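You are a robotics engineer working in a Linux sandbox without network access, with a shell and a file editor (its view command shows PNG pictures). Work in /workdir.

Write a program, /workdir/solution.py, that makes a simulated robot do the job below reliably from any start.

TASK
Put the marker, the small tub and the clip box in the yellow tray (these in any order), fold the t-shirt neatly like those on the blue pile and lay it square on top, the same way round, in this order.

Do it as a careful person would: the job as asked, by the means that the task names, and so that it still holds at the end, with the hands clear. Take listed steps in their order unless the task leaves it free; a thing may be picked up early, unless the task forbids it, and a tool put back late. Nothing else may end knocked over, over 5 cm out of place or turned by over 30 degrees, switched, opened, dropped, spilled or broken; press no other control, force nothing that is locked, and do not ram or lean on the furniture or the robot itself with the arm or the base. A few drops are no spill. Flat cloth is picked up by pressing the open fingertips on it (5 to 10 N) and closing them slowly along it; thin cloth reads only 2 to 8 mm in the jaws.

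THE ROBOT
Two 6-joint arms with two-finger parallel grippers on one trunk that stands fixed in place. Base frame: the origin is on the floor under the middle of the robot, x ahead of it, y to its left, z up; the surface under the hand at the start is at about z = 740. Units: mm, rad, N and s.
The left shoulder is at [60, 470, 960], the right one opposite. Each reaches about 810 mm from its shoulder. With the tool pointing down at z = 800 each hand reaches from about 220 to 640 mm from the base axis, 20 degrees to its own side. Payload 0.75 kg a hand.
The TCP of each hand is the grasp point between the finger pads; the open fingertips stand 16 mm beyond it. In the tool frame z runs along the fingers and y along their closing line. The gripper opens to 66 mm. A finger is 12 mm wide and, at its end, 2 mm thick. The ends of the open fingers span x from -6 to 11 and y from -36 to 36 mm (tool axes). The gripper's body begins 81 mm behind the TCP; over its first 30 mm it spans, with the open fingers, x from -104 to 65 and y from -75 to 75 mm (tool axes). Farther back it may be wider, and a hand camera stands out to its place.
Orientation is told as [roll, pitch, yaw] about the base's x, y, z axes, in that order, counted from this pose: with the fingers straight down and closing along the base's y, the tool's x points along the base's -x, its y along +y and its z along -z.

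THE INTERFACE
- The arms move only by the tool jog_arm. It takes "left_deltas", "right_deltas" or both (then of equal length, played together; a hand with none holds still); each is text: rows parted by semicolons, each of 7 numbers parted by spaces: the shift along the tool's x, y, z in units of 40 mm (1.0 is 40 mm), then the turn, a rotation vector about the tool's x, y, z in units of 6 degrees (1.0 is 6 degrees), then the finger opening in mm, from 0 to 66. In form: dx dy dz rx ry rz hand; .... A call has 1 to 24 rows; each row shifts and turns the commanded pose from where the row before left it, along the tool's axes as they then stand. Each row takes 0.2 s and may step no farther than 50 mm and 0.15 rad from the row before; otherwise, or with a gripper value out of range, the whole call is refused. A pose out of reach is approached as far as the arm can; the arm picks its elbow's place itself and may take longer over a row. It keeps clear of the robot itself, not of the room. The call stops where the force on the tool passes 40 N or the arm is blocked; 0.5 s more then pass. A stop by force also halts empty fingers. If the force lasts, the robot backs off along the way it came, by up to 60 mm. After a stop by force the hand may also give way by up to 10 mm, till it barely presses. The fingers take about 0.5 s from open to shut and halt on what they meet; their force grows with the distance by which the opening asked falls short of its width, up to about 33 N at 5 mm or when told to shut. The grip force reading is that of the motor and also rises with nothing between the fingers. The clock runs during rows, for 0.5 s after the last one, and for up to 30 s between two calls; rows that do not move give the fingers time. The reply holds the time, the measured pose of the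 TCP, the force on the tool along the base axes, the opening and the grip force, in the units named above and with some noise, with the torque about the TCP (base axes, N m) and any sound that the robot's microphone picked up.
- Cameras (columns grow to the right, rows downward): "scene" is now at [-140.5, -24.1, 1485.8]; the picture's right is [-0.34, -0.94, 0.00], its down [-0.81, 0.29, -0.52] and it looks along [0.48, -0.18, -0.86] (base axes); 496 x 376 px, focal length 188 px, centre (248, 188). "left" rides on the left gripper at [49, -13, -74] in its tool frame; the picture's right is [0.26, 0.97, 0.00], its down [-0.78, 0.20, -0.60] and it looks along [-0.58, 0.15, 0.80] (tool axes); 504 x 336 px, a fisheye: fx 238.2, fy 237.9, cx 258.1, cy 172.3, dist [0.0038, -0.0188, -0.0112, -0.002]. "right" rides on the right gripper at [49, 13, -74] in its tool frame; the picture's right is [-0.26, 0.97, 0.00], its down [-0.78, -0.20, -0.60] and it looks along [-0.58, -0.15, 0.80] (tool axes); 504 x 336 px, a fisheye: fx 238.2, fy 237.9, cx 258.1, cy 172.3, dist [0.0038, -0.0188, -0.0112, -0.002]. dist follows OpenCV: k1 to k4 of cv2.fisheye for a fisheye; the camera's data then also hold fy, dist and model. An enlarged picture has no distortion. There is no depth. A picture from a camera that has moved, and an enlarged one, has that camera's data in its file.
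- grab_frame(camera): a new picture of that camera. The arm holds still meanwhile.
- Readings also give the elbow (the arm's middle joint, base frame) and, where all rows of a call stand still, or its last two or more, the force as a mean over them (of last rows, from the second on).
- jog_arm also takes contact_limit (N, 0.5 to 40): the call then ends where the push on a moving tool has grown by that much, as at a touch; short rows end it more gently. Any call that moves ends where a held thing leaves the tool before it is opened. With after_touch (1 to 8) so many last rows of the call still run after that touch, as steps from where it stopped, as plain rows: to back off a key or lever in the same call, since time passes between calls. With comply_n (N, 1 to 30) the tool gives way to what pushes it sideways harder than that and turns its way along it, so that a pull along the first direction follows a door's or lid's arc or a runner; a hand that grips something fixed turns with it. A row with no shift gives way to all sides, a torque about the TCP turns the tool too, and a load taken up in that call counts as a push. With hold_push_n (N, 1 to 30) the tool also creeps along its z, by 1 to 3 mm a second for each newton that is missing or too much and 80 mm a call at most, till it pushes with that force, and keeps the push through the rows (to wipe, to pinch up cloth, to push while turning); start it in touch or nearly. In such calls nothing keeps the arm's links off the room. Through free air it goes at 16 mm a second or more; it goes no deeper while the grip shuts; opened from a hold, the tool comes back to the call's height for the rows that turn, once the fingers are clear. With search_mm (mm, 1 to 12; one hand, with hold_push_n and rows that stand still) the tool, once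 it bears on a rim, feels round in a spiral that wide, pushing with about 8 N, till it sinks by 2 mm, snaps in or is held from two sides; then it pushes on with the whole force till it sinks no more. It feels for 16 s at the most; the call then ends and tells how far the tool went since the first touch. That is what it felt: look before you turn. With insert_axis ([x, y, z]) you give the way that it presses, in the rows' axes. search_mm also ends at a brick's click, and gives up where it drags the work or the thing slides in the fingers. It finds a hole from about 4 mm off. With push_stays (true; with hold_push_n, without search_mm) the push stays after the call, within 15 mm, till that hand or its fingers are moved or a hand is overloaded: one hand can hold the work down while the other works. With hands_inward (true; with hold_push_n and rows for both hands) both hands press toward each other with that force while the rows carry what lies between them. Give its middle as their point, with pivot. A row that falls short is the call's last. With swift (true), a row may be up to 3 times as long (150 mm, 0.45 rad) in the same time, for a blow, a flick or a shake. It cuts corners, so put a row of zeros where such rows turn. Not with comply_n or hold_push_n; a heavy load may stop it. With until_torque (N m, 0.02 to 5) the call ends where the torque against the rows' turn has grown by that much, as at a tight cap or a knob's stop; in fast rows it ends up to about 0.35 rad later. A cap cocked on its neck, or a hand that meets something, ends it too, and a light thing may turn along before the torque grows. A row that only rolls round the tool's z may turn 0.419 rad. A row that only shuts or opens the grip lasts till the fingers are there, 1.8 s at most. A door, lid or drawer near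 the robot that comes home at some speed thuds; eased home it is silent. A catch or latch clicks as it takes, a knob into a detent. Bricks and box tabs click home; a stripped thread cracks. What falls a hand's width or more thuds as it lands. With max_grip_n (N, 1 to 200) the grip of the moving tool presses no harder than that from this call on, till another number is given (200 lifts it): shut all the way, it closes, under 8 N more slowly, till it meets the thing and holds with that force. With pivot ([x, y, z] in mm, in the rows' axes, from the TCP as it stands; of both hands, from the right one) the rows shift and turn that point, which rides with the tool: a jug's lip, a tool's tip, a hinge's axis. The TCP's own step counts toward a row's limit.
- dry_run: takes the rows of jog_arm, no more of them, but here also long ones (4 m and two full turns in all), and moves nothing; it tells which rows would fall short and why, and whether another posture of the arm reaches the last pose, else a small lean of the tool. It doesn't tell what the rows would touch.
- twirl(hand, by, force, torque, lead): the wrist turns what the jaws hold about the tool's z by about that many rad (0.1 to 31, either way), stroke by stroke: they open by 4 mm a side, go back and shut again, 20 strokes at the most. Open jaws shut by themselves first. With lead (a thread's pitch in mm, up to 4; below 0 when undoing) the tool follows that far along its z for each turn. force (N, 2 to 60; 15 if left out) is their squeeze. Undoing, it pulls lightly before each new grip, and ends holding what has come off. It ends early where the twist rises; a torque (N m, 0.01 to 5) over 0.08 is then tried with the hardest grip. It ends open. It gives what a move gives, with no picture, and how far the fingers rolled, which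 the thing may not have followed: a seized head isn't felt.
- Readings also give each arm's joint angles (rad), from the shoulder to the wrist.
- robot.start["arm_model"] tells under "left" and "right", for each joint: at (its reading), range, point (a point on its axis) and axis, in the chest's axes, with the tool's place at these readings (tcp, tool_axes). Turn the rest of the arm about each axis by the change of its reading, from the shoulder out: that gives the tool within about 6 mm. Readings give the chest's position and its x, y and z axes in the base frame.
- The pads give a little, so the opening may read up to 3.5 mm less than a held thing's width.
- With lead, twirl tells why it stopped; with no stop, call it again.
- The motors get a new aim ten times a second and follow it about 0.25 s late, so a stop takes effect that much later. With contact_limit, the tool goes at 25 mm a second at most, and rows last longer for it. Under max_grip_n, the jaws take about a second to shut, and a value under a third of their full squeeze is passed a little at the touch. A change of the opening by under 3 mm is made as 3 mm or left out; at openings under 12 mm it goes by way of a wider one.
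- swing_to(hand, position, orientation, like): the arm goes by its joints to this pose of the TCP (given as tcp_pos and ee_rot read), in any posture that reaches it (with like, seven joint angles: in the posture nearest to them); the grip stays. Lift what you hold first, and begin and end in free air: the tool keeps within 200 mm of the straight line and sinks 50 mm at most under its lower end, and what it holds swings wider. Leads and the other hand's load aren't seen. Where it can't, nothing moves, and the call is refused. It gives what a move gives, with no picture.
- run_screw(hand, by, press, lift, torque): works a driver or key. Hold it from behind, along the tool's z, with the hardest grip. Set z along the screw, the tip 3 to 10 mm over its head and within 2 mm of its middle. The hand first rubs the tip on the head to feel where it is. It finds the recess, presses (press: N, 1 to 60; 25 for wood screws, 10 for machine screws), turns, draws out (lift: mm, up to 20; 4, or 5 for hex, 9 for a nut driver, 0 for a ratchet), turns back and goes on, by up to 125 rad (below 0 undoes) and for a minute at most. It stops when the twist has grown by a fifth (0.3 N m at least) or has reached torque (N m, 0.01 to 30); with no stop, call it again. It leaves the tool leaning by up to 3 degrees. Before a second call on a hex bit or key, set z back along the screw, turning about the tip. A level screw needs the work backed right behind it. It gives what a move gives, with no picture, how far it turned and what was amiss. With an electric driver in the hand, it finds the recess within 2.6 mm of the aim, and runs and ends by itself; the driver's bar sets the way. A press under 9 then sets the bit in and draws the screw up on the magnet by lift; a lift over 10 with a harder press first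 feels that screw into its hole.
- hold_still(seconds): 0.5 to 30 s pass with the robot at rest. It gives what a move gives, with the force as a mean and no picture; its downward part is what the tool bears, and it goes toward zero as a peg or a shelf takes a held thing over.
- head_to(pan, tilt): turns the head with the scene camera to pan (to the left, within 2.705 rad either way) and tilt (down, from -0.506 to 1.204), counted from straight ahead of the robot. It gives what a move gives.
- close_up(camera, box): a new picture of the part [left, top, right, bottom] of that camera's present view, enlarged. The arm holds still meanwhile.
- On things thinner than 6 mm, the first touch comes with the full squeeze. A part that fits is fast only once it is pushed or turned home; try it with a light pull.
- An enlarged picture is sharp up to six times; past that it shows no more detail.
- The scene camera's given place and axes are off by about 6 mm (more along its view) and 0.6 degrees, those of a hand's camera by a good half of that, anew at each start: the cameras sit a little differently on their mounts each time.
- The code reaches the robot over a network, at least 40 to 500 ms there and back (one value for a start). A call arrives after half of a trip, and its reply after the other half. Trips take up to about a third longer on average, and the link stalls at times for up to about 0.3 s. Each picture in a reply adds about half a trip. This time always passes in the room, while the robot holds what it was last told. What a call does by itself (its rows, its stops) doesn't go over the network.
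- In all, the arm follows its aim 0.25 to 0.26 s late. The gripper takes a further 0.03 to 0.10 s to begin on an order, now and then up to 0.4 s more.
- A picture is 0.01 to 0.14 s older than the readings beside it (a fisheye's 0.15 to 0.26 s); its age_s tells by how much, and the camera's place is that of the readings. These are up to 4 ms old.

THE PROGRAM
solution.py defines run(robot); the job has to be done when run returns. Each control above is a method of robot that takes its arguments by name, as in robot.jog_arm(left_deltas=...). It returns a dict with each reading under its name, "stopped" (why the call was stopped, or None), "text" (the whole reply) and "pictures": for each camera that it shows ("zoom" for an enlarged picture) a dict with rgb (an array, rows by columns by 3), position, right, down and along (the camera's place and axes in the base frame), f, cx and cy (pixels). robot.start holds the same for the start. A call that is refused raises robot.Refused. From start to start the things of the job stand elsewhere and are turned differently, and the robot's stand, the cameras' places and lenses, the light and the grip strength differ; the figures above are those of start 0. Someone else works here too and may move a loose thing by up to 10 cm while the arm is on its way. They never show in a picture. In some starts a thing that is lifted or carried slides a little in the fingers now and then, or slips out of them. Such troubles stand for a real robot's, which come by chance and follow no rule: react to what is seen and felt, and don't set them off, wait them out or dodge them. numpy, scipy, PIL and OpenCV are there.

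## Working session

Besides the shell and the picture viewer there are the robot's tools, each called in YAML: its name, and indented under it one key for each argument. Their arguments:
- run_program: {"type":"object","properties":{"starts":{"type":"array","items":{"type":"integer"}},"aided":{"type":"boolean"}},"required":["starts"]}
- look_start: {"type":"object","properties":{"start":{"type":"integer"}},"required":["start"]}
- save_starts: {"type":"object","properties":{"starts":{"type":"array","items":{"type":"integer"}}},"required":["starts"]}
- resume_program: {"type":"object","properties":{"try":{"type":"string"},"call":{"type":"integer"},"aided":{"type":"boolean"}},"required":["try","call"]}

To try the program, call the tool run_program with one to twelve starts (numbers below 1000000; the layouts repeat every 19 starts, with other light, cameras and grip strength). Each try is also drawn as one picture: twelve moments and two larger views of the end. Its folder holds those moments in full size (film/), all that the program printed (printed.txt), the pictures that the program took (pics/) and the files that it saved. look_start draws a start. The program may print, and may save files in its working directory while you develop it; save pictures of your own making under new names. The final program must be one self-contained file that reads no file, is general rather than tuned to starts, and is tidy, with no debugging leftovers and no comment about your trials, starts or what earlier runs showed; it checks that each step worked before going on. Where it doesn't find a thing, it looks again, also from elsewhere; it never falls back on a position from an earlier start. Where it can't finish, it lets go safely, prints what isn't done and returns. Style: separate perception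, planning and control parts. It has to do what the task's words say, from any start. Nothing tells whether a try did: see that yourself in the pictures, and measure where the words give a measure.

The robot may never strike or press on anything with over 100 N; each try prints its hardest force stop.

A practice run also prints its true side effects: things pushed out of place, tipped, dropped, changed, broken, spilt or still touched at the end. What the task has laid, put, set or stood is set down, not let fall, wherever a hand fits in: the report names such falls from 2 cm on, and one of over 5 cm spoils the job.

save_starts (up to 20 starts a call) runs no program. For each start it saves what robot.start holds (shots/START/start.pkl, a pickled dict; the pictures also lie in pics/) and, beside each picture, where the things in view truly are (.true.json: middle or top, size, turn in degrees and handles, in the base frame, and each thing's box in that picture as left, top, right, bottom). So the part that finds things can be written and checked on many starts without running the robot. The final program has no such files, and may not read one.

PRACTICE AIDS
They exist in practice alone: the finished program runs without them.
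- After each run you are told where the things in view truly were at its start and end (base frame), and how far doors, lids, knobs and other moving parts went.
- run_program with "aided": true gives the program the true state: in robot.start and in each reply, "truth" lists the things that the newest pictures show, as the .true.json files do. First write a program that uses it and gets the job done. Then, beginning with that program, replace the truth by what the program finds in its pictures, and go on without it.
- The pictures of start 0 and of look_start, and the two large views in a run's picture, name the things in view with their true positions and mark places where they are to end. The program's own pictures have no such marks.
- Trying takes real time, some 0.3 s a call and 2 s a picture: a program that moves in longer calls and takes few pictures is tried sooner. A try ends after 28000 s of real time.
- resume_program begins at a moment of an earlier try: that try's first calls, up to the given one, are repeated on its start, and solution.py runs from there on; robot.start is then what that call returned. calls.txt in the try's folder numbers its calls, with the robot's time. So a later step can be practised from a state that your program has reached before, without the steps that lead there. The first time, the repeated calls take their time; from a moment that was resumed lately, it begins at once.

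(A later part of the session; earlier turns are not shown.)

```bash
cd /workdir && cat p/c2_shirt.py p/d_ctl.py
```

```text
# ---------------------------------------------------------------- planning: the shirt and the pile
#
# The shirt is shaken out by a sleeve and a corner of its hem.  Lifted by a line across its middle and drawn over
# the table's edge, it comes to lie with its lower half underneath.  Lifted once more, by a line along one side,
# it is laid on the pile to and fro, which puts both sides and sleeves underneath.  Both hands are needed for
# that, so the pile is drawn between them and pushed back afterwards.

HEAP_TIPS = {LEFT: dict(direction=134, opening=48, margin=11), RIGHT: dict(direction=188, opening=56, margin=11)}
SMOOTHING_LINES, SMOOTH = (-152.0, 138.0), 18.0
CROSS_HOLDS = {LEFT: vec(-172, 386), RIGHT: vec(198, 375)}
SIDE_LINES = {LEFT: 143.0, RIGHT: 131.0}
HEM_MARGIN, FOLD_MARGIN = 20.0, 17.0
PILE_BETWEEN, PILE_GYRATION = Frame((438, -188), -21), 128.0
LIFT, DRAWING_HEIGHT = 55.0, 326.0
PATS = ((-100, 160), (-95, 90), (90, 160), (70, 60), (70, -50))


def carrying(holds, *legs, stretch=1.0):
    """For each leg, the way points of the hands that hold a ridge of cloth.  A leg is a list of stations: the place of
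    the middle between the holds, how far the cloth has been turned, the height, and how much higher the left hand is."""
    middle = np.mean([hold.xy for hold in holds.values()], 0)
    stations, ends = [vec(*middle, 0, LIFT, 0)], [0]
    for leg in legs:
        for xy, *rest in leg:
            way = vec(*xy, *rest, 0)[:5] - stations[-1]
            count = int(np.ceil((norm(way[[0, 1, 3]]) + 2.5 * abs(way[2])) / 60))
            stations += list(stations[-1] + np.outer(np.arange(1, count + 1) / count, way))
        ends.append(len(stations) - 1)
    paths = {}
    for hand, hold in holds.items():
        offset = vec(*(hold.xy - middle), 0)
        tips = [at((x, y), height + SIDE[hand] * rise / 2) + spin(vec(0, 0, turn)) @ offset * stretch
                for x, y, turn, height, rise in stations[1:]]
        paths[hand] = steady_path(hand, hold, unit(offset), tips, [station[2] for station in stations[1:]])
    return [{hand: path[first:last] for hand, path in paths.items()} for first, last in zip(ends, ends[1:])]


def plan_shaking_holds(cloth):
    """The two tips of the heap."""
    tips = {hand: cloth.outermost_hold(**tip) for hand, tip in HEAP_TIPS.items()}
    return {hand: level_hold(hand, [xy], yaw - 180, HEAP_TIPS[hand]['opening']) for hand, (xy, yaw) in tips.items()}


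def plan_shaking(holds):
    """Lifts the shirt clear of the table, lowers it behind the table's front edge and draws it over that."""
    def spread(*stations):
        return {hand: [(at((x, y + SIDE[hand] * 258), height), 0, UPRIGHT) for x, y, height in stations] for hand in HANDS}

    lift = spread((480, -80, 680))
    lift[LEFT].insert(0, (at(holds[LEFT].xy + (10, 45), 210), holds[LEFT].yaw))
    lift[RIGHT].insert(0, (at(holds[RIGHT].xy + (15, 0), 210), 0))
    lower = spread((300, 70, 560), (205, 70, 540), (215, 70, 260), (300, 70, 100))
    draw = {LEFT: [(at((712, 326), 100), 0), (at((727, 326), 35), 0)],
            RIGHT: [(at((662, -187), 70), 0), (at((686, -187), 20), 0)]}
    return lift, lower, draw


def open_hold(hand, shirt, u, v, opening):
    """A hold on the open shirt, moved toward its middle until it is within reach and well clear of the table's edge."""
    places = shirt.place([(u - np.copysign(inward, u), v) for inward in range(0, 120, 4)])
    return level_hold(hand, places[places[:, 0] > TABLE_FRONT + 32], shirt.angle - 90, opening, most_turn=15)


def plan_smoothing(shirt, hem, u):
    """Along the line at u, the left hand keeps the shoulder in place while the right one draws the hem to its full length."""
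    starts = {LEFT: open_hold(LEFT, shirt, u, 114, 50), RIGHT: open_hold(RIGHT, shirt, u, hem(u) - 55, 50)}
    return starts, {**starts, RIGHT: replace(starts[RIGHT], xy=starts[RIGHT].xy + (SHIRT_LENGTH - hem(u)) * shirt.axes[1])}


def plan_cross_holds(shirt):
    """Where the open shirt is taken across its middle."""
    return {hand: open_hold(hand, shirt, u, v, 56) for hand, (u, v) in CROSS_HOLDS.items()}


def plan_cross_fold(shirt, holds):
    """Turns the hanging shirt to face the robot, lowers it behind the table's front edge and draws it over that."""
    span = holds[LEFT].xy - holds[RIGHT].xy
    turn, y = 88.5 - heading(span), min(248 - shirt.local(holds[RIGHT].xy)[0], 72) + norm(span) / 2
    return carrying(holds, [(holds[RIGHT].xy + span / 2 + (15, 0), 0, 200), ((440, 100), turn - 55, 440), ((330, y), turn - 5, 450),
                            ((240, y), turn, 440)],
                    [((x, y), turn, height) for x, height in ((215, 400), (215, 270), (300, 140), (510, 80), (568, 28))])


def plan_unpleating(shirt, droop):
    """The left hand keeps the chest in place while the right one draws the drooping shoulder outward."""
    starts = {hand: level_hold(hand, shirt.place([place]), yaw, 36)
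              for hand, place, yaw in ((LEFT, (-10, 170), -30), (RIGHT, (184, 122), 60))}
    way = min(1.9 * droop, 55) * vec(0.95, -0.3) @ shirt.axes
    return starts, {**starts, RIGHT: replace(starts[RIGHT], xy=starts[RIGHT].xy + way)}


def plan_side_holds(shirt, fold):
    """Where the side of the cross-folded shirt is taken: near the fold, and just within the hidden hem.
    The right hand leans like the left one, to make room for it."""
    length = fold(SIDE_LINES[LEFT])
    level = max(np.clip(2 * length - SHIRT_LENGTH + HEM_MARGIN, 94, 150), 292 - shirt.place((SIDE_LINES[RIGHT], 0))[0])
    places = {hand: shirt.place([(SIDE_LINES[hand], v)]) for hand, v in ((LEFT, length - FOLD_MARGIN), (RIGHT, level))}
    left = level_hold(LEFT, places[LEFT], shirt.angle - 360, 56)
    lean = np.clip(norm(left.tilt) - 3, 18, 27)
    return {LEFT: left, RIGHT: level_hold(RIGHT, places[RIGHT], shirt.angle - 172, 64, lean)}


def plan_laying(shirt, fold, holds, pile, skew=0.0):
    """Shows the hanging shirt to the camera, turns it the pile's way round, draws its lower end onto the pile and lays
    the rest back over that.  skew is how much farther up the cloth the left hand holds it than the right one.
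    What the left arm lacks of reach for the drawing is made up for by height."""
    span, middle = holds[LEFT].xy - holds[RIGHT].xy, np.mean([hold.xy for hold in holds.values()], 0)
    level, turn = shirt.local(middle)[1] - fold(0) / 2 - 14, (pile.angle - shirt.angle) % 360
    farthest = at(pile.place((-165, level + norm(span) / 2)), PILE_HEIGHT + DRAWING_HEIGHT)
    short = np.clip(1.5 * (norm(farthest - SHOULDER[LEFT]) - 802), 0, 50)

    def over_pile(u, height, lead=0.0, rise=0.0):
        return pile.place((u, level)), turn - np.degrees(lead / norm(span)), PILE_HEIGHT + height, rise

    return carrying(
        holds, [(middle + (0, 30), 10, 250), ((430, 100), 48, 430), ((380, 40), 95, 445), ((387, 30), 110, 455)],
        [((400, 10), 135, 470, skew), over_pile(110, 470, 0, skew)],
        [over_pile(-50, DRAWING_HEIGHT + 20 + short, 0, skew), over_pile(short - 171, DRAWING_HEIGHT + short, 20, skew)],
        [over_pile(short / 2 - 149, 270, 14, skew), over_pile(-111, 225, 0.2 * skew, skew)],
        [over_pile(-41, 165, 0.5 * skew, 0.8 * skew), over_pile(34, 105, 0.7 * skew, 0.5 * skew)],
        [over_pile(93, 55, 0.7 * skew, 7 + 0.2 * skew), over_pile(123, 27, 0.7 * skew + 3, 11)], stretch=1.02)


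def plan_patting(pile):
    """The right hand's holds on the folds of the laid shirt."""
    return [{RIGHT: Hold(xy, pile.angle, level_tilt(RIGHT, at(xy, LAID_HEIGHT), pile.angle)[0], 50)} for xy in pile.place(PATS)]


def plan_drawing(pile, goal, grips):
    """Where the hands press on the pile's top, at the grips (u, v), and where they take it."""
    starts, ends = {}, {}
    for hand, grip in grips.items():
        xy = pile.place(grip)
        yaw = azimuth(hand, xy) if len(grips) > 1 else 20
        starts[hand] = Hold(xy, yaw, level_tilt(hand, at(xy, PILE_HEIGHT), yaw)[0], 20 if len(grips) > 1 else OPEN)
        ends[hand] = replace(starts[hand], xy=goal.place(grip), yaw=yaw + goal.angle - pile.angle)
    return starts, ends


def pushed(pile, length, turn, count=6):
    """The places that the pile takes when it is pushed along an arc, square to its left side."""
    frames = [pile]
    for _ in range(count):
        frames.append(frames[-1].moved((0, 0), turn / count / 2).moved((-length / count, 0), turn / count / 2))
    return frames


def plan_push(pile, home, longest):
    """The first of the strokes that take the pile home: the way of the fingertips on its left side, and where it ends.
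    The pile is steered by where along that side they push; the end near the robot is within better reach."""
    def misfit(values):
        length, rates, end = values[0], values[1:], pile
        for rate in rates:
            end = pushed(end, length, rate * length)[-1]
        return np.r_[(end.origin - home.origin) / 8, (end.angle - home.angle) / 5, rates / np.where(rates > 0, 0.2, 0.1)]

    distance = norm(home.origin - pile.origin)
    count = int(distance / 200) + 1
    length, rate = least_squares(misfit, vec(distance / count + 10, *np.zeros(count)), x_scale=vec(50, *np.full(count, 0.1)),
                                 bounds=([10] + [-0.2] * count, [np.inf] + [0.3] * count)).x[:2]
    frames = pushed(pile, min(length, longest), rate * min(length, longest))
    return [frame.moved((PILE_HALF, PILE_GYRATION ** 2 * np.radians(rate))) for frame in frames], frames[-1]


# ---------------------------------------------------------------- control: the body

NO_TRIM = np.zeros(3), np.eye(3)


class Arm:
    """What one hand aims at, and the command that was last sent for it."""

    def __init__(self, hand):
        self.hand = hand
        self.tip, self.axes, self.yaw, self.tilt = None, None, 0.0, UPRIGHT
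        self.opening = OPEN
        self.sent = None
        self.trim = NO_TRIM


class Body:
    """Moves the hands to true places and takes pictures with true cameras."""

    ROW_TIME = 0.2
    HEAD = (-0.15, 0.85)
    LOOKOUTS = {LEFT: ((420, 250), (600, 300), (600, 100), (420, 50)), RIGHT: ((520, -200), (520, -450), (520, -700))}

    def __init__(self, robot):
        self.robot, self.state = robot, robot.start
        self.calibration = Calibration()
        self.arms = {hand: Arm(hand) for hand in HANDS}
        self.scene = None
        for hand in HANDS:
            self.adopt(hand)

    # readings

    def reading(self, hand):
        axes = Rotation.from_euler('xyz', self.state[hand + '_ee_rot']).as_matrix() @ TOOL_DOWN
        return vec(*self.state[hand + '_tcp_pos']), axes

    def pose(self, hand):
        """The true fingertips and tool axes."""
        tcp, axes = self.reading(hand)
        matrix, shift = self.calibration.tool_error(hand, tcp, axes)
        return matrix @ (tcp + TCP_TO_TIP * axes[:, 2]) + shift, matrix @ axes

    def tip(self, hand):
        return self.pose(hand)[0]

    def width(self, hand):
        return self.state[hand + '_gripper_width']

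    # pictures

    def look(self, centre, radius):
        """An enlarged scene picture of the table round centre."""
        if self.scene is None:
            self.state = self.robot.head_to(pan=self.HEAD[0], tilt=self.HEAD[1])
            self.scene = Camera(self.robot.grab_frame(camera='scene')['pictures']['scene'])
        point = centre if len(centre) == 3 else at(centre)
        size = vec(*self.scene.rgb.shape[1::-1])
        half = np.minimum(self.scene.focal[0] * radius / self.scene.local(point)[2] * size / size[0], size / 2)
        middle = np.clip(self.scene.project(point), half, size - half)
        reply = self.robot.close_up(camera='scene', box=[int(v) for v in (*(middle - half), *(middle + half))])
        return Camera(reply['pictures']['zoom']).remounted(self.calibration.scene)

    def survey(self):
        return [self.look((560, y), 380) for y in (300, -100, -480, -780)]

    def look_from(self, hand):
        camera = Camera(self.robot.grab_frame(camera=hand)['pictures'][hand]).remounted(self.calibration.mount[hand])
        return camera.carried(*self.calibration.tool_error(hand, *self.reading(hand)))

    def search(self, name, finder, cameras):
        """What the finder makes of the pictures.  If that is nothing, it gets pictures of the whole table with the
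        hands aside, and then pictures from the hands' cameras."""
        found = finder(cameras)
        if not found:
            self.rise(HANDS, 150)
            self.park(aside=HANDS)
            found = finder(self.survey())
        for hand, places in self.LOOKOUTS.items():
            for xy in places:
                if not found:
                    self.travel({hand: [(at(xy, 260), -30 * SIDE[hand], UPRIGHT)]}, 400)
                    self.fingers([hand])
                    found = finder([self.look_from(hand)])
                    self.park(hands=[hand])
        if not found:
            raise Failure(f'the {name} is not to be seen')
        return found

    # motion

    def command(self, hand, tip, axes):
        """The pose to send, so that the soft arm comes to rest with its fingertips at tip."""
        tcp = tip - TCP_TO_TIP * axes[:, 2]
        matrix, shift = self.calibration.tool_error(hand, tcp, axes)
        sag = 0.02 * max(norm(tcp[:2] - SHOULDER[hand][:2]) - 280, 0)
        trim = self.arms[hand].trim
        tcp = matrix.T @ (tcp - shift) + vec(0, 0, sag) + trim[0]
        return tcp, within_reach(hand, tcp, trim[1] @ matrix.T @ axes)

    def adopt(self, hand, turned=True):
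        """Takes the place where the hand has got to as its aim and its command."""
        arm = self.arms[hand]
        tcp, axes = self.reading(hand)
        arm.tip, true_axes = self.pose(hand)
        arm.sent = (tcp, axes if turned else arm.sent[1])
        arm.trim = (np.zeros(3), np.eye(3) if turned else arm.trim[1])
        if turned:
            arm.axes, (arm.yaw, arm.tilt) = true_axes, yaw_and_tilt(true_axes, arm.yaw)

    def send(self, rows, **options):
        """rows: for each hand a list of (tcp, axes, opening).  Tells whether all of them ran."""
        for first in range(0, len(next(iter(rows.values()))), 24):
            texts, turning = {}, {}
            for hand, track in rows.items():
                arm, lines = self.arms[hand], []
                turning[hand] = norm(spin_of(arm.sent[1].T @ track[first:first + 24][-1][1])) > 2
                for tcp, axes, opening in track[first:first + 24]:
                    step = arm.sent[1].T @ (tcp - arm.sent[0]) / 40, spin_of(arm.sent[1].T @ axes) / 6
                    lines.append(' '.join(f'{v:.5f}' for v in (*step[0], *step[1], opening)))
                    arm.sent, arm.opening = (tcp, axes), opening
                texts[hand + '_deltas'] = ';'.join(lines)
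            self.state = self.robot.jog_arm(**texts, **options)
            if self.state['stopped']:
                for hand in rows:
                    self.adopt(hand, turning[hand] or 'measured' in self.state['stopped'])
                return False
            if 'hand out of reach' in self.state['text'] and 'hold_push_n' not in options:
                for hand in rows:
                    self.adopt(hand)
                self.resync(rows)
                return all(norm(self.reading(hand)[0] - track[-1][0]) < 20 for hand, track in rows.items())
        return True

    def move(self, paths, speed=240.0, opening=None, exact=False, **options):
        """paths: for each hand equally many way points (tip, yaw, tilt); yaw and tilt may be left out.
        Unless they are exact, the hands lean as the reach needs it."""
        swift = speed > 245 and not options
        longest, widest = (145.0, 25.0) if swift else (48.0, 8.3)
        rows = {hand: [] for hand in paths}
        for points in zip(*paths.values()):
            last = {hand: rows[hand][-1] if rows[hand] else self.arms[hand].sent for hand in paths}
            legs = {hand: self.leg(hand, last[hand], exact, *point) for hand, point in zip(paths, points)}
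            count = int(np.ceil(max(leg[0] for leg in legs.values()) / (speed * self.ROW_TIME) + 1e-6))
            while True:
                tracks = {hand: [leg[1](k / count) for k in range(1, count + 1)] for hand, leg in legs.items()}
                excess = 0.0
                for hand, track in tracks.items():
                    poses = [last[hand]] + track
                    for a, b in zip(poses, poses[1:]):
                        excess = max(excess, norm(b[0] - a[0]) / longest, norm(spin_of(a[1].T @ b[1])) / widest)
                if excess <= 1:
                    break
                if count > 200:
                    raise Failure('no smooth path for the hands')
                count = int(np.ceil(count * excess))
            for hand, track in tracks.items():
                rows[hand] += [(*pose, self.arms[hand].opening if opening is None else opening) for pose in track]
        return self.send(rows, **(dict(swift=True) if swift else options))

    def travel(self, paths, speed, **options):
        """Moves through free air.  Hands that are stopped go on once more, slowly, from the nearest way point."""
        if self.move(paths, speed, **options):
            return True
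        nearest = np.argmin(sum(norm(np.array([point[0] for point in path]) - self.tip(hand)) for hand, path in paths.items()))
        return self.move({hand: path[nearest:] for hand, path in paths.items()}, 140, **options)

    def leg(self, hand, last, exact, tip, yaw=None, tilt=None):
        """Makes the way point the hand's aim; gives the way's length and the command along it."""
        arm = self.arms[hand]
        start = vec(*arm.tip, arm.yaw, *arm.tilt)
        end = vec(*tip, arm.yaw if yaw is None else yaw, *(arm.tilt if tilt is None else tilt))

        def pose(aim):
            return aim[:3], tool_axes(aim[3], aim[4:]) if exact else tool_pose(hand, aim[:3], aim[3], aim[4:])

        def along(part):
            tcp, axes = self.command(hand, *pose(start + (end - start) * part))
            return tcp + leftover[0] * (1 - part), spin(leftover[1] * (1 - part)) @ axes

        first = self.command(hand, *pose(start))
        leftover = last[0] - first[0], spin_of(last[1] @ first[1].T)
        (arm.tip, arm.axes), arm.yaw, arm.tilt = pose(end), end[3], end[4:]
        return norm(end[:3] - start[:3]), along

    def shift(self, hands, by, **options):
        return self.move({hand: [(self.arms[hand].tip + by,)] for hand in hands}, **options)

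    def rise(self, hands, height):
        """Lifts those of the hands that are lower than that."""
        for hand in hands:
            if self.tip(hand)[2] < TABLE + height:
                self.move({hand: [(at(self.arms[hand].tip, height),)]})

    def settle(self, hands, within=3.0, tries=2):
        """Trims the commands until the hands stand where they aim."""
        for _ in range(tries):
            off = []
            for hand in hands:
                arm = self.arms[hand]
                tip, axes = self.pose(hand)
                turn = spin_of(arm.axes @ axes.T)
                if norm(arm.tip - tip) > within or norm(turn) > 0.5 * within:
                    arm.trim = (limited(arm.trim[0] + arm.tip - tip, 30),
                                spin(limited(spin_of(spin(turn) @ arm.trim[1]), 4)))
                    off.append(hand)
            if not off:
                return
            self.shift(off, np.zeros(3))

    def resync(self, hands, posture=None):
        """Sends the pose anew as a whole, since pressing or falling short leaves the robot's own command unknown."""
        for hand in hands:
            tcp, axes = self.arms[hand].sent
            orientation = Rotation.from_matrix(axes @ TOOL_DOWN).as_euler('xyz')
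            try:
                self.state = self.robot.swing_to(hand=hand, position=tcp.tolist(), orientation=orientation.tolist(),
                                                 like=posture or self.state[hand + '_joint angles'])
            except self.robot.Refused:
                self.adopt(hand)

    def swing(self, hand, tip, yaw):
        """Goes by the joints, into the posture with the elbow up and the forearm unrolled."""
        arm = self.arms[hand]
        arm.tip, arm.yaw, arm.tilt, arm.trim = tip, yaw, UPRIGHT, NO_TRIM
        arm.axes = tool_pose(hand, tip, yaw)
        arm.sent = self.command(hand, tip, arm.axes)
        self.resync([hand], [float(-SIDE[hand] * np.radians(azimuth(hand, tip))), 0.0, 0.0, 1.4, 0.0, 1.6, 0.0])

    def fingers(self, hands, opening=None, rows=2, **options):
        """Rows that stand still, while the fingers go to the opening or keep theirs."""
        done = self.send({hand: [(*self.arms[hand].sent, self.arms[hand].opening if opening is None else opening)] * rows
                          for hand in hands}, **options)
        if done and 'hold_push_n' in options:
            for hand in hands:
                self.adopt(hand, turned=False)
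        return done

    def approach(self, holds, height):
        """Goes quickly to that height over the holds, with their openings."""
        for hand, hold in holds.items():
            self.arms[hand].opening = hold.opening
        self.travel({hand: [hold.above(height)] for hand, hold in holds.items()}, 450)

    def above(self, holds, height, **options):
        return self.move({hand: [hold.above(height)] for hand, hold in holds.items()}, **options)

    def down(self, hands):
        """Straight down, in the tools' axes."""
        return unit(sum(self.arms[hand].axes.T @ vec(0, 0, -1) for hand in hands)).tolist()

    def drag(self, starts, ends, height, push):
        """Presses the fingertips on what lies at that height at the starts, and draws it to the ends."""
        hands = list(starts)
        self.approach(starts, height + 130)
        self.above(starts, height + 26)
        self.settle(hands)
        self.above(starts, height - 1, speed=100)
        self.fingers(hands, rows=4, hold_push_n=push, insert_axis=self.down(hands))
        if all(abs(self.tip(hand)[2] - TABLE - height) < 14 for hand in hands):
            self.move({hand: [(at(hold.xy, self.arms[hand].tip[2] - TABLE), hold.yaw)] for hand, hold in ends.items()},
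                      speed=120, hold_push_n=push, insert_axis=self.down(hands))
        for hand in hands:
            self.adopt(hand, turned=False)
        self.shift(hands, vec(0, 0, 120))
        self.resync(hands)

    # hands out of the way, calibration

    def park(self, aside=(), hands=HANDS):
        """Takes the hands out of the camera's way; those named go beside the trunk."""
        rests = {hand: (vec(130, 720 * SIDE[hand], 1070), 50 * SIDE[hand]) if hand in aside
                 else (vec(340, 480 * SIDE[hand], 980), 0) for hand in hands}
        away = {hand: [(*rest, UPRIGHT)] for hand, rest in rests.items() if norm(self.tip(hand) - rest[0]) > 40}
        for hand in away:
            self.arms[hand].trim = NO_TRIM
        if away:
            self.travel(away, 500)
        for hand in away:
            if norm(self.tip(hand) - rests[hand][0]) > 60:
                self.swing(hand, *rests[hand])

    def calibrate(self):
        """Looks at the table with all three cameras; the stands are (x, y, z, yaw, lean) of the left hand."""
        stands = [(350, 400, 985, 0, 0), (550, 300, 985, 50, 0), (550, 300, 985, -70, 0), (570, 170, 985, -35, 25),
                  (330, 150, 985, -30, 0), (450, 300, 940, 0, -20), (650, 400, 965, 0, 20)]
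        for hand in HANDS:
            self.swing(hand, vec(130, 720 * SIDE[hand], 1070), 50 * SIDE[hand])
        views, shots = self.survey(), []
        for lower in (0, 40):
            for x, y, z, yaw, lean in stands:
                tips = {hand: vec(x, y * SIDE[hand], z - lower) for hand in HANDS}
                self.move({hand: [(tip, yaw * SIDE[hand], lean * toward(azimuth(hand, tip)))] for hand, tip in tips.items()}, speed=400)
                self.fingers(HANDS, OPEN)
                shots += [(hand, *self.reading(hand), self.look_from(hand)) for hand in HANDS]
            if self.calibration.solve(views, shots):
                return self.park()
        raise Failure('the cameras do not agree on where the table is')
```

```bash
cd /workdir && cat p/e_steps.py
```

```text
# ---------------------------------------------------------------- control: the tray and the small things

class Tidying:
    """Fills the tray, and slides it out of the shirt's way and back."""

    def __init__(self, body):
        self.body = body
        self.home = None

    def find(self, kind, near=(520, 180), radius=450):
        def finder(cameras):
            return first(locate(kind, camera) for camera in cameras)

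        return self.body.search(kind.name, finder, [self.body.look(near, radius)])

    def hover(self, item, frame, others):
        """Goes over the thing, and gives the grasp as the hand's camera corrects it."""
        body = self.body
        grasp = plan_grasp(item, frame, others)
        body.travel({LEFT: [grasp.above(160)]}, 450, opening=item.opening)
        body.move({LEFT: [grasp.above(90)]})
        for _ in range(3):
            body.fingers([LEFT])
            seen = locate(item.kind, body.look_from(LEFT))
            if seen and seen.near(frame, 12, 180 if item.kind is TUB else 8, 180):
                return replace(grasp, xy=grasp.xy + seen.origin - frame.origin)
            frame = seen or self.find(item.kind)
            grasp = plan_grasp(item, frame, others)
            body.move({LEFT: [grasp.above(90)]})
        return grasp

    def holds(self, item):
        return abs(self.body.width(LEFT) - item.width) < 7

    def lower(self, grasp, over, height, speed):
        """Sets the hand right at the first height and lowers it to the second.  Tells whether nothing stopped it."""
        body = self.body
        body.move({LEFT: [grasp.above(over)]}, speed=150)
        body.settle([LEFT])
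        if not body.move({LEFT: [grasp.above(height)]}, speed=speed):
            return False
        tip, axes = body.pose(LEFT)
        if tip[2] - TABLE - abs(axes[2, 1]) * body.width(LEFT) / 2 > height + 3:
            body.settle([LEFT], tries=1)
        return True

    def put_in(self, item, frame, others):
        """One try; whether it worked shows at the next look."""
        body = self.body
        grasp = self.hover(item, frame, others)
        if self.lower(grasp, item.kind.heights[1] + 22, item.height, 100):
            body.fingers([LEFT], 0, rows=1, max_grip_n=15)
        height = body.tip(LEFT)[2] - TABLE
        if self.holds(item) and body.move({LEFT: [grasp.above(height + 80)]}, speed=150):
            goal = grasp
            with suppress(Failure):
                goal = plan_set_down(item, grasp, self.find(TRAY))
            if self.holds(item) and body.move({LEFT: [goal.above(height + 75)]}, speed=200) and self.holds(item):
                self.lower(goal, height + 42, height + TRAY_FLOOR - 2, 60)
        self.release()

    def release(self):
        body = self.body
        body.fingers([LEFT], min(body.width(LEFT) + 14, OPEN))
        arm = body.arms[LEFT]
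        body.move({LEFT: [(arm.tip - 25 * arm.axes[:, 2],), (at(arm.tip - 25 * arm.axes[:, 2], 140),)]})
        body.park()

    def fill(self):
        for rounds_left in range(7, -1, -1):
            camera = self.body.look((520, 180), 450)
            places = {kind: locate(kind, camera) or self.find(kind) for kind in (TRAY, TUB, BOX, MARKER)}
            self.home = self.home or places[TRAY]
            outside = [item for item in ITEMS if not lies_in(places[TRAY], item.kind, places[item.kind])]
            if not outside:
                return
            if rounds_left:
                frame = places.pop(outside[0].kind)
                self.put_in(outside[0], frame, places.items())
        raise Failure(f'the {outside[0].kind.name} could not be put in the tray')

    def slide(self, goal):
        """Takes the tray by its left wall and slides it to the goal."""
        body = self.body
        for tries_left in range(4, -1, -1):
            tray = self.find(TRAY, self.find(TRAY).origin, 250)
            if tray.near(goal, 12, 5, 180):
                return
            if not tries_left:
                raise Failure('the tray does not go to its place')
            yaw = wrap(tray.angle - 45, 180) + 45
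            wall = Frame(tray.origin, yaw).moved(TRAY_HANDLE)
            body.travel({LEFT: [(at(wall.origin, 130), yaw, UPRIGHT)]}, 400, opening=36)
            body.move({LEFT: [(at(wall.origin, 55),)]})
            body.fingers([LEFT])
            handle = wall.place((wall_offset(body.look_from(LEFT), wall) - 2, 0))
            body.move({LEFT: [(at(handle, 50),)]})
            body.settle([LEFT])
            if body.move({LEFT: [(at(handle, 12),)]}, speed=100):
                body.fingers([LEFT], 0, rows=1, max_grip_n=200)
                if 1 < body.width(LEFT) < 7:
                    body.move({LEFT: [(at(goal.place(TRAY_HANDLE), 14), goal.angle)]}, speed=120)
                    body.settle([LEFT], within=5, tries=1)
            self.release()

    def clear_away(self):
        self.slide(TRAY_ASIDE)

    def put_back(self):
        way = np.linspace(self.find(TRAY).origin, self.home.origin, 30)
        cloth = is_blue(TABLE_MAP.view([self.body.look((520, 180), 450)]))
        if TABLE_MAP.read(cloth, way).sum() > 2:
            raise Failure('the t-shirt lies in its way')
        self.slide(self.home)


# ---------------------------------------------------------------- control: the pile

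class Pile:
    """Keeps track of the pile by the print on top of it, draws it between the hands and pushes it back."""

    def __init__(self, body):
        self.body = body
        self.home = self.frame = None
        self.print_height, self.from_print = PILE_HEIGHT - 5, ((0, PILE_LENGTH / 2), 0.0)

    def candidates(self, cameras):
        prints = find_prints(TABLE_MAP, TABLE_MAP.view(cameras, TABLE + self.print_height))
        frames = [frame.moved(*self.from_print) for frame in prints]
        return [frame for frame in frames if abs(wrap(frame.angle)) < 60]

    def find(self, near=None):
        """The pile's frame, with its origin in the middle."""
        body = self.body
        body.park(aside=[RIGHT] if near is None or near[1] < -400 else [])
        found = body.search('pile', self.candidates, [] if near is None else [body.look(near, 320)])
        self.frame = min(found, key=lambda frame: frame.origin[1])
        self.home = self.home or self.frame
        return self.frame

    def covered_by(self, shirt, height):
        """From now on the pile is known by the print of the shirt that lies on it."""
        self.print_height, self.from_print = height, (shirt.local(self.frame.origin), self.frame.angle - shirt.angle)

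    def footprint(self, margin):
        return np.all(abs(self.frame.local(TABLE_MAP.xy)) < vec(PILE_HALF, PILE_LENGTH / 2) + margin, -1)

    def fetch(self):
        self.find(self.frame.origin)
        for tries in range(5):
            if self.frame.near(PILE_BETWEEN, *((15, 4) if tries < 2 else (25, 8))):
                return
            if tries < 4:
                both = self.frame.near(PILE_BETWEEN, 70, 45)
                grips = {LEFT: (90, 110), RIGHT: (-60, -70)} if both else {RIGHT: (106, 45)}
                self.body.drag(*plan_drawing(self.frame, PILE_BETWEEN, grips), PILE_HEIGHT, 12)
                self.find(PILE_BETWEEN.origin)
        raise Failure('the pile does not come between the hands')

    def push(self, hand, path):
        body = self.body

        def pose(frame, back, height):
            return at(frame.place((back, 0)), height), frame.angle - 90, -28 * frame.axes[0]

        askew = max(abs(tool_pose(hand, *pose(frame, 0, 12))[2, 1]) for frame in path)
        body.travel({hand: [pose(path[0], 50, 180)]}, 450, opening=OPEN if askew < 0.08 else 14)
        body.move({hand: [pose(path[0], 42, 45)]})
        body.settle([hand], within=4)
        if body.move({hand: [pose(path[0], 40, 13)]}, speed=100):
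            body.settle([hand], tries=1)
            body.move({hand: [pose(frame, 0, 12) for frame in path]}, speed=110)
        arm = body.arms[hand]
        body.move({hand: [(arm.tip + vec(*path[-1].axes[0] * 30, 8),), (arm.tip + vec(*path[-1].axes[0] * 45, 180),)]})

    def put_back(self):
        if not self.home:
            return
        self.find(self.frame.origin)
        for _ in range(6):
            way = self.frame.local(self.home.origin)
            if way[0] > -15 or norm(way) < 25:
                break
            hand = LEFT if self.frame.origin[1] > -215 else RIGHT
            path, end = plan_push(self.frame, self.home, self.frame.origin[1] + 270 if hand == LEFT else 1000)
            self.push(hand, path)
            self.find(end.origin)
        if not self.frame.near(self.home, 40, 22):
            raise Failure('the pile is not back in its place')


# ---------------------------------------------------------------- control: the shirt

class Folding:
    """Shakes the shirt out, folds it across and lays it on the pile."""

    def __init__(self, body, pile):
        self.body, self.pile = body, pile

    def see(self, height, angle=None):
        """The cloth, and the shirt's frame if it lies face up with its collar toward about that angle."""
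        def finder(cameras):
            view = TABLE_MAP.view(cameras, TABLE + height)
            found = find_cloth(TABLE_MAP, view, self.pile.footprint(25))
            return found and (found, view)

        body = self.body
        body.park()
        cloth, rgb = body.search('t-shirt', finder, [body.look((500, y), 420) for y in (-300, 250)])
        for shirt in find_prints(TABLE_MAP, rgb) if angle else []:
            if abs(wrap(shirt.angle - angle)) < 35:
                return cloth, Frame(shirt.origin, angle + wrap(shirt.angle - angle))
        return cloth, None

    def pinch(self, holds, enough, onward=None, clear=28, push=10):
        """Pinches the cloth up at the holds.  A hand that gets less than enough between its fingers tries again,
        by onward farther on.  Gives the holds as they were taken."""
        body, holds, hands = self.body, dict(holds), list(holds)
        body.approach(holds, 110)
        for tries_left, push in ((2, push), (1, 12), (0, 12)):
            body.above({hand: holds[hand] for hand in hands}, clear)
            body.settle(hands)
            body.above({hand: holds[hand] for hand in hands}, 2, speed=100)
            pressing = dict(hold_push_n=push, insert_axis=body.down(hands))
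            for _ in range(3):
                before = {hand: body.tip(hand)[2] for hand in hands}
                body.fingers(hands, rows=3, **pressing)
                if all(body.state[hand + '_force'][2] > 0.6 * push or before[hand] - body.tip(hand)[2] < 1.5 for hand in hands):
                    break
            body.fingers(hands, 0, max_grip_n=200, **pressing)
            hands = [hand for hand in hands if body.width(hand) < enough[hand]]
            if not hands or not tries_left:
                break
            body.fingers(hands, 64)
            body.shift(hands, vec(0, 0, clear), speed=80)
            body.resync(hands)
            for hand in hands:
                holds[hand] = replace(holds[hand], xy=holds[hand].xy + (onward or {}).get(hand, 0))
        body.shift(HANDS, vec(0, 0, LIFT), speed=80)
        body.resync(HANDS)
        self.check_hold()
        return holds

    def check_hold(self):
        if min(self.body.width(hand) for hand in HANDS) < 1.2:
            raise Mishap('the t-shirt is not in both hands')

    def carry(self, paths, speed, exact=True):
        done = self.body.travel(paths, speed, exact=exact)
        self.check_hold()
        if not done:
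            raise Mishap('the hands were stopped with the t-shirt')

    def let_go(self, opening, away=(0, 0)):
        """Draws the fingers out of the cloth lengthwise, so that they do not scoop it up."""
        body = self.body
        body.fingers(HANDS, opening)
        clear = {hand: arm.tip - 45 * arm.axes[:, 2] + vec(*away, 15) for hand, arm in body.arms.items()}
        body.move({hand: [(tip,), (tip + vec(*away, 85),)] for hand, tip in clear.items()}, speed=200)

    def put_down(self):
        """Draws whatever the hands still hold onto the table and lays it down there."""
        body = self.body
        for hand in HANDS:
            if body.width(hand) < 1.2:
                body.fingers([hand], 40)
                body.rise([hand], 200)
        holding = [hand for hand in HANDS if body.arms[hand].opening == 0]
        if len(holding) == 1:
            body.park(hands=set(HANDS) - set(holding))
            side = SIDE[holding[0]]
            body.move({holding[0]: [(at((450, 150 * side), 660), 0, UPRIGHT), (at((620, 200 * side), 420),),
                                    (at((560, 300 * side), 200),)]})
        if holding:
            middle = np.mean([body.tip(hand) for hand in holding], 0)
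            tips = {hand: body.tip(hand) + vec(np.clip(middle[0], 450, 560) - middle[0], 0, 0) for hand in holding}
            yaws = {hand: np.clip(body.arms[hand].yaw, *(azimuth(hand, tip) + vec(-120, 120))) for hand, tip in tips.items()}
            body.move({hand: [(tips[hand], yaws[hand])] for hand in holding})
            floor = 90 if self.pile.frame and self.pile.frame.origin[1] > -450 else 50
            body.shift(holding, vec(0, 0, TABLE + floor - min(body.tip(hand)[2] for hand in holding)), speed=150)
            body.fingers(holding, 40)
            body.shift(holding, vec(0, 0, 140))

    def shake_out(self):
        holds = self.pinch(plan_shaking_holds(self.see(4)[0]), {LEFT: 1.5, RIGHT: 1.5}, clear=35)
        for paths, speed in zip(plan_shaking(holds), (320, 240, 240)):
            self.carry(paths, speed, exact=False)
        self.let_go(40, (-8, 0))
        for hand in HANDS:
            tip, axes = self.body.pose(hand)
            if clings(self.body.look(tip, 150), tip, axes):
                self.body.move({hand: [(tip - (80, 0, 0), yaw, UPRIGHT) for yaw in (0, 70, -50)]})

    def smooth(self):
        """Draws the wrinkles out of the open shirt; gives its frame."""
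        for tries_left in (2, 1, 0):
            cloth, shirt = self.see(4, 100)
            if not shirt:
                break
            hem = cloth.lower_edge(shirt)
            shorter_side = min(SMOOTHING_LINES, key=hem)
            lack = SHIRT_LENGTH - hem(shorter_side)
            if -25 < lack < (SMOOTH if tries_left else 70):
                return shirt
            if not tries_left or not 0 < lack < 130:
                break
            self.body.drag(*plan_smoothing(shirt, hem, shorter_side), 4, 8)
        raise Mishap('the t-shirt does not lie open and smooth')

    def fold_across(self, shirt):
        turn, draw = plan_cross_fold(shirt, self.pinch(plan_cross_holds(shirt), {LEFT: 2.8, RIGHT: 2.8}))
        self.carry(turn, 220)
        self.body.fingers(HANDS)
        self.carry(draw, 170)
        self.let_go(22)

    def see_folded(self):
        """The cloth and the frame of the cross-folded shirt."""
        cloth, shirt = self.see(8, 180)
        if not shirt or abs(cloth.lower_edge(shirt)(0) - PILE_LENGTH) > 50:
            raise Mishap('the t-shirt is not folded across')
        return cloth, shirt

    def unpleat(self):
        """Draws out a pleat in the shoulder that is to be lifted."""
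        for _ in range(2):
            cloth, shirt = self.see_folded()
            droop = cloth.shoulder_droop(shirt)
            if droop < 12.5:
                return
            self.body.drag(*plan_unpleating(shirt, droop), 8, 8)

    def lay_on_pile(self):
        body, pile = self.body, self.pile
        cloth, shirt = self.see_folded()
        fold = cloth.lower_edge(shirt)
        inward = {LEFT: -8 * shirt.axes[1], RIGHT: 18 * shirt.axes[1]}
        holds = self.pinch(plan_side_holds(shirt, fold), {LEFT: 2.6, RIGHT: 4.4}, inward, push=12)
        self.carry(plan_laying(shirt, fold, holds, pile.frame)[0], 200)
        body.fingers(HANDS, rows=3)
        left, right = (body.tip(hand) for hand in HANDS)
        skew = hanging_skew(body.look(left - (0, 0, 170), 280), left, right)
        _, turn, *laying = plan_laying(shirt, fold, holds, pile.frame, skew)
        self.carry(turn, 200)
        body.fingers(HANDS, rows=3)
        for leg in laying:
            self.carry(leg, 155)
        self.let_go(22, 10 * pile.frame.axes[0])
        body.park()

    def pat_down(self):
        """Flattens the folds that still stand round, and checks how the shirt lies."""
        body, pile = self.body, self.pile
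        for holds in plan_patting(pile.frame):
            body.drag(holds, holds, LAID_HEIGHT - 2, 10)
        body.park()
        rgb = TABLE_MAP.view([body.look(at(pile.frame.origin, LAID_HEIGHT), 320)], TABLE + LAID_HEIGHT)
        for laid in find_prints(TABLE_MAP, rgb):
            pile.covered_by(laid, LAID_HEIGHT)
            if pile.frame.near(laid.moved(LAID_MIDDLE), 25, 10):
                return
        raise Failure('the t-shirt does not lie square on the pile')

    def run(self):
        for tries_left in (2, 1, 0):
            try:
                self.shake_out()
                self.fold_across(self.smooth())
                self.unpleat()
                break
            except Mishap:
                if not tries_left:
                    raise
                self.put_down()
        self.pile.fetch()
        self.lay_on_pile()
        self.pat_down()


# ---------------------------------------------------------------- control: the job

def run(robot):
    body = Body(robot)
    tidying, pile = Tidying(body), Pile(body)
    folding = Folding(body, pile)

    def attempt(what, *steps):
        try:
            for step in steps:
                step()
            return True
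        except Exception as trouble:
            print(f'Not done: {what} ({trouble}).')
            with suppress(Failure, robot.Refused):
                folding.put_down()
                body.park()
            return False

    if attempt('the three things are not all in the tray, and the t-shirt is not folded', body.calibrate, tidying.fill):
        attempt('the t-shirt is not folded neatly on the pile', pile.find, tidying.clear_away, folding.run)
        attempt('the pile is not where it stood', pile.put_back)
        attempt('the filled tray is not where it stood', tidying.put_back, tidying.fill)
```

```bash
cd /workdir && cat p/x_dbg.py p/x_var.py fake.py mock.py
```

```text
import time, pickle, os
IDS={0: [354.1, 222.8, 1072.1, 329.2, -130.4, 1048.8], 1: [305.0, 737.0, 983.3, 329.9, -128.7, 998.6], 2: [450.2, 300.6, 998.9, 283.9, -59.3, 1045.0], 3: [367.2, 200.7, 1031.5, 277.9, -83.5, 1074.4], 4: [417.5, 282.0, 1011.6, 330.4, -127.6, 1036.7], 5: [369.7, 194.3, 1008.8, 335.3, -113.4, 996.2], 6: [356.6, 218.8, 1002.2, 281.6, -70.2, 1080.9], 7: [385.3, 249.2, 1050.6, 282.7, -64.9, 1040.4], 8: [260.1, 128.5, 1080.5, 341.7, -92.0, 995.2], 9: [378.4, 177.3, 1003.9, 341.7, -93.5, 1040.7], 10: [356.9, 217.4, 1002.0, 279.7, -76.4, 1082.1], 11: [301.1, 187.9, 1089.4, 337.8, -105.3, 1031.4], 12: [359.2, 214.0, 1019.8, 341.0, -95.0, 1002.4], 13: [307.2, 177.3, 1090.3, 282.4, -65.7, 1086.2], 14: [358.5, 216.1, 993.2, 344.2, -82.5, 996.6], 15: [362.2, 208.7, 1004.9, 335.0, -114.7, 1001.7], 16: [406.9, 212.5, 993.4, 343.2, -87.0, 1009.6], 17: [354.7, 221.9, 1019.4, 278.6, -80.2, 1084.8], 18: [300.9, 744.0, 1068.7, 333.3, -119.1, 985.3]}
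import builtins
_LOG=open('log.txt','w'); _T0=time.time(); _N=[0]
np.set_printoptions(precision=1,suppress=True,linewidth=200)
def log(*a): builtins.print(*a,file=_LOG,flush=True)
def start_id(robot):
    v=np.array(robot.start['left_tcp_pos']+robot.start['right_tcp_pos'])
    return min(IDS,key=lambda i:np.linalg.norm(v-IDS[i]))
_send=Body.send
def _logged(s,rows,**o):
    ok=_send(s,rows,**o); r=s.state
    ex=[l for l in r['text'].split('\n') if 'reach' in l or 'sound' in l or 'heard' in l]
    log(f"  #{s.robot.n} t={r['t']:.1f} r={time.time()-_T0:.0f} n={len(next(iter(rows.values())))}",{k:v for k,v in o.items()},*[f"{h[0].upper()}{s.tip(h).round()} e{(s.tip(h)-s.arms[h].tip).round()} a{spin_of(s.pose(h)[1]@s.arms[h].axes.T).round()} F{np.round(r[h+'_force'])} w{s.width(h)}" for h in rows],r['stopped'] or '',*ex)
    return ok
Body.send=_logged
class Spy:
    def __init__(s,r): s.r=r; s.truth=r.start.get('truth'); s.n=0
    def __getattr__(s,k):
        f=getattr(s.r,k)
        if k in('start','Refused'): return f
        def g(**kw):
            s.n+=1; o=f(**kw)
            if 'hand out of reach' in o.get('text',''): log('SHORT',s.n,[l for l in o['text'].split('\n') if 'reach' in l])
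            if k in('grab_frame','close_up'): s.truth=o.get('truth')
            return o
        return g
_init=Body.__init__
Body.__init__=lambda s,r:_init(s,Spy(r))
def truth(b,name,key='centre'):
    for t in b.robot.truth or []:
        if t['name']==name and key in t: return t
def save(name,obj):
    _N[0]+=1; fn=f'm{_N[0]:02d}_{name}'
    if isinstance(obj,np.ndarray): cv2.imwrite(fn+'.png',obj[:,:,::-1])
    else: pickle.dump(obj,open(fn+'.pkl','wb'))
def note(b,name):
    log('##',name,'call',b.robot.n,'t',b.state['t'],'real',round(time.time()-_T0))
def show(x):
    if isinstance(x,Frame): return f'F({x.origin[0]:.0f},{x.origin[1]:.0f};{x.angle:.1f})'
    if isinstance(x,(tuple,list)): return '('+', '.join(map(show,x))+')'
    if isinstance(x,dict): return '{'+', '.join(f'{k}:{show(v)}' for k,v in x.items())+'}'
    if isinstance(x,(Kind,)): return x.name
    if isinstance(x,Item): return x.kind.name
    if isinstance(x,float): return f'{x:.1f}'
    if isinstance(x,np.poly1d): return f'{x(0):.1f} {x(-150):.0f} {x(150):.0f}'
    if isinstance(x,Hold): return f'H({x.xy[0]:.0f},{x.xy[1]:.0f};{x.yaw:.0f};{x.tilt.round()})'
    return str(x)[:90]
def trace(cls,name,after=None,args=True):
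    f=getattr(cls,name)
    def g(s,*a,**k):
        b=getattr(s,'body',s); note(b,f'{cls.__name__}.{name} '+(show(a) if args else ''))
        try: o=f(s,*a,**k)
        except Exception as e:
            log('!!',cls.__name__,name,repr(e)); raise
        log('=>',name,show(o))
        if after: after(s,b,o,*a)
        return o
    setattr(cls,name,g)
_look=Body.look; LOOKS=[]
def _keep(s,c,r):
    cam=_look(s,c,r); LOOKS.append(dict(cam=cam.__dict__,truth=s.robot.truth)); return cam
Body.look=_keep
def piles(b):
    P=sorted([t for t in b.robot.truth or [] if t['name'].startswith('folded')],key=lambda t:-t['centre'][2])
    log('PILE',[(t['centre'],t['yaw']+90) for t in P])
def _seen(s,b,o,*a):
    save('see',LOOKS[-2:]); 
    if DRAW: save('top',WIDE.view([as_cam(l) for l in LOOKS[-2:]],TABLE+a[0]))
def as_cam(l):
    c=object.__new__(Camera); c.__dict__.update(l['cam']); return c
WIDE=Map((170,940),(-640,560),1.5); DRAW=True
def _piled(s,b,o,*a): piles(b); save('pile',LOOKS[-1])
trace(Body,'calibrate',lambda s,b,o:save('cal',(b.calibration.scene,b.calibration.arm,b.calibration.mount)))
for n in 'find hover fill slide'.split(): trace(Tidying,n)
trace(Tidying,'put_in',args=False)
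trace(Pile,'find',_piled); trace(Body,'drag')
for n in 'push put_back'.split(): trace(Pile,n)
trace(Folding,'see',_seen)
for n in 'pinch shake_out smooth fold_across see_folded unpleat put_down lay_on_pile'.split(): trace(Folding,n)
_covered=Pile.covered_by
def _cov(s,shirt,h):
    save('final',LOOKS[-1]); log('LAID',show(shirt),'print in pile frame',s.frame.local(shirt.origin)+vec(0,186),round(shirt.angle-s.frame.angle,1)); _covered(s,shirt,h)
Pile.covered_by=_cov
_hs=hanging_skew
def hanging_skew(c,l,r):
    o=_hs(c,l,r); save('mid',dict(LOOKS[-1],tips={LEFT:l,RIGHT:r})); log('SKEW',round(o,1),'dz',round(l[2]-r[2],1)); return o
_wo=wall_offset
def wall_offset(c,w):
    o=_wo(c,w); save('wall',dict(cam=c.__dict__,truth=None,wall=(w.origin,w.angle))); log('WALL',o); return o
_run=run
def run(robot):
    if 'variant' in globals(): variant(start_id(robot))
    _run(robot); log('END',round(time.time()-_T0))
_carry=Folding.carry
def carry(s,paths,speed,**k):
    _carry(s,paths,speed,**k)
    if speed==155: s.body.look(at(s.pile.frame.place((-40,100)),150),300); save('phang',LOOKS[-1]['cam']['rgb']); save('stage',dict(LOOKS[-1],pile=(s.pile.frame.origin,s.pile.frame.angle),tips={h:s.body.tip(h) for h in HANDS}))
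Folding.carry=carry
_sd=Cloth.shoulder_droop
def sd(s,sh):
    o=_sd(s,sh); log('DROOP',round(o,1)); return o
Cloth.shoulder_droop=sd
_le=Cloth.lower_edge
def le(s,sh):
    o=_le(s,sh); log('EDGE',show(o)); return o
Cloth.lower_edge=le
_cl=clings
def clings(*a):
    o=_cl(*a); log('CLINGS',o); return o

_drag0=Body.drag
def drag(s,a,b,h,p):
    def rep(n):
        s.look((440,-190),320); t=truth(s,'work t-shirt'); fr=Frame(*PF[0]) 
        if t: log('REPORT',n,'top',t['top_z']-779,'mid',t['centre'][2]-779,sorted((fr.local(t['corners'])+(0,186)).round().tolist()))
    if a is b and not PF[1:]: rep('before'); PF.append(1); save('laid',LOOKS[-1])
    _drag0(s,a,b,h,p)
    if a is b: rep('pat')
Body.drag=drag
PF=[]; _ppat=plan_patting
def plan_patting(p):
    PF.append((p.origin,p.angle)); return _ppat(p)
DRAW=False
_T={t['name']:t for t in M.truth if 'centre' in t}
def _fr(n,d):
    t=_T.get(n); return Frame(t['centre'][:2],wrap(t['yaw']+90,180)) if t else d
ST={TRAY:Frame((360,190),8),TUB:_fr('small tub',Frame((600,300),0)),BOX:_fr('clip box',Frame((600,200),20)),MARKER:_fr('marker',Frame((600,100),70))}
locate=lambda kind,cam:ST[kind]
def around(cls,name,before=None,after=None):
    f=getattr(cls,name)
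    def g(s,*a,**k):
        if before: before(s,*a)
        o=f(s,*a,**k)
        if after: after(s,*a)
        return o
    setattr(cls,name,g)
def _put(s,item,*a): ST[item.kind]=Frame(ST[TRAY].place(item.slot),ST[TRAY].angle)
around(Tidying,'put_in',lambda s,item,*a:setattr(M,'held',item.width),_put)
GOAL=[None]
def _sl(s,goal): M.held=2.4; GOAL[0]=goal
def _rel(s):
    if GOAL[0]: ST[TRAY]=GOAL[0]; GOAL[0]=None
around(Tidying,'slide',_sl); around(Tidying,'release',None,_rel)
PL=[Frame((490+145*float(os.environ.get('X',0.5)),-740),float(os.environ.get('A',10)))]
Pile.candidates=lambda s,c:[PL[0]]
around(Body,'drag',None,lambda s,a,b,h,o:h>20 and PL.__setitem__(0,PILE_BETWEEN.moved((20,10),3) if len(a)==1 else PILE_BETWEEN))
_pp=plan_push
def plan_push(*a):
    path,end=_pp(*a); PL[0]=end; print('push',show(a),'->',show(end),'contact',a[0].local(path[0].origin).round()); return path,end
R='/workdir/runs/019_start7/pics/%03d_zoom.png'
def stage(*k): M.stage=[load(R%i) for i in k]; M.k=1
def _shake(s): M.held=5.5; M.stage=[M.z[2],M.z[1]]; M.k=1
around(Folding,'shake_out',_shake)
around(Folding,'let_go',None,lambda s,*a:stage(*NEXT.pop(0)))
NEXT=[(122,123),(144,),(182,)]
around(Folding,'lay_on_pile',lambda s:stage(144))
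import sys,os,pickle,json,runpy,numpy as np,glob,cv2
from scipy.spatial.transform import Rotation as Rot
from viz import load
R0=np.diag([-1.,1,-1])
class Refused(Exception): pass
class Mock:
    Refused=Refused
    def __init__(s,st):
        s.start=pickle.load(open(f'/workdir/shots/{st}/start.pkl','rb')); s.truth=json.load(open(f'/workdir/shots/{st}/pics/000_scene.true.json'))['things']; s.start['truth']=s.truth
        s.p={h:np.array(s.start[h+'_tcp_pos']) for h in('left','right')}; s.R={h:Rot.from_euler('xyz',s.start[h+'_ee_rot']).as_matrix()@R0 for h in s.p}; s.w={h:66 for h in s.p}; s.t=0; s.held=0; s.stage='table'
        s.z=[load(f) for f in sorted(glob.glob('/workdir/runs/008_start0/pics/*zoom.png'))]; s.k=0; s.j6={h:None for h in s.p}
    def rep(s):
        r=dict(s.start,stopped=None,t=s.t,pictures={},text='')
        for h in s.p: r.update({h+'_tcp_pos':list(s.p[h]),h+'_ee_rot':list(Rot.from_matrix(s.R[h]@R0).as_euler('xyz')),h+'_gripper_width':max(s.w[h],s.held),h+'_finger_force':33 if s.w[h]<4 else 0})
        return r
    def jog_arm(s,swift=False,**k):
        for h in s.p:
            if h+'_deltas' not in k: continue
            rows=np.array([[float(x) for x in r.split()] for r in k[h+'_deltas'].split(';')]); assert len(rows)<=24
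            worst=(0,); bad=None
            for r in rows:
                m=3 if swift else 1
                assert np.linalg.norm(r[:3])*40<=50*m and np.linalg.norm(r[3:6])*np.radians(6)<=.15*m and 0<=r[6]<=66,r
                s.p[h]=s.p[h]+s.R[h]@r[:3]*40; s.R[h]=s.R[h]@Rot.from_rotvec(r[3:6]*np.radians(6)).as_matrix(); s.w[h]=r[6]
                d=np.linalg.norm(s.p[h]-200*s.R[h][:,2]-[60,470 if h=='left' else -470,960])
                sh=np.array([60,470 if h=='left' else -470,960.]); J=G['joint_axes'](h,s.p[h],s.R[h]); a5=J[4][0]
                j6=np.degrees(np.arctan2(np.cross(a5,s.R[h][:,1])@s.R[h][:,2],a5@s.R[h][:,1]))
                if s.j6[h] is not None: j6=s.j6[h]+(j6-s.j6[h]+180)%360-180
                s.j6[h]=j6; j5=np.degrees(np.arccos(np.clip(J[3][0]@s.R[h][:,2],-1,1))); j4=np.degrees(np.arccos(np.clip(a5@J[1][0],-1,1)))
                if abs(j6)>168 or j5<12 or j5>124 or j4>100: bad=(round(j4),round(j5),round(j6),s.p[h].round().tolist())
                worst=max(worst,(d,tuple(s.p[h].round().tolist())))
            if bad: print('JOINT',h,bad,'t',round(s.t))
            if worst[0]>603: print('REACH',h,worst[1],round(worst[0]),'t',round(s.t))
        s.t+=.2*len(rows)+.7; return s.rep()
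    def swing_to(s,hand,position,orientation,like=None): s.j6[hand]=s.j6[hand] if like else None; s.p[hand]=np.array(position); s.R[hand]=Rot.from_euler('xyz',orientation).as_matrix()@R0; return s.rep()
    def head_to(s,**k): return s.rep()
    def hold_still(s,**k): return s.rep()
    def grab_frame(s,camera): return dict(pictures={camera:load('/workdir/runs/003_start0/pics/010_scene.png') if camera=='scene' else s.start['pictures'][camera]},truth=s.truth)
    def close_up(s,camera,box):
        assert 0<=box[0]<box[2]<=496 and 0<=box[1]<box[3]<=376,box
        s.k+=1; z=s.z[(s.k-1)%4] if s.stage=='table' else s.stage[s.k%len(s.stage)]
        return dict(pictures={'zoom':z},truth=s.truth)
os.makedirs('tmp/mock',exist_ok=True); os.chdir('tmp/mock')
for st in sys.argv[1:]:
    g={'__name__':'sol'}; exec(compile(open('/workdir/solution.py').read(),'/workdir/solution.py','exec'),g); g['Calibration'].solve=lambda *a:True
    G=g; m=Mock(int(st)); g['M']=m; g['load']=load; exec(open('/workdir/fake.py').read(),g)
    g['run'](m); print(st,'ok',round(m.t))
```

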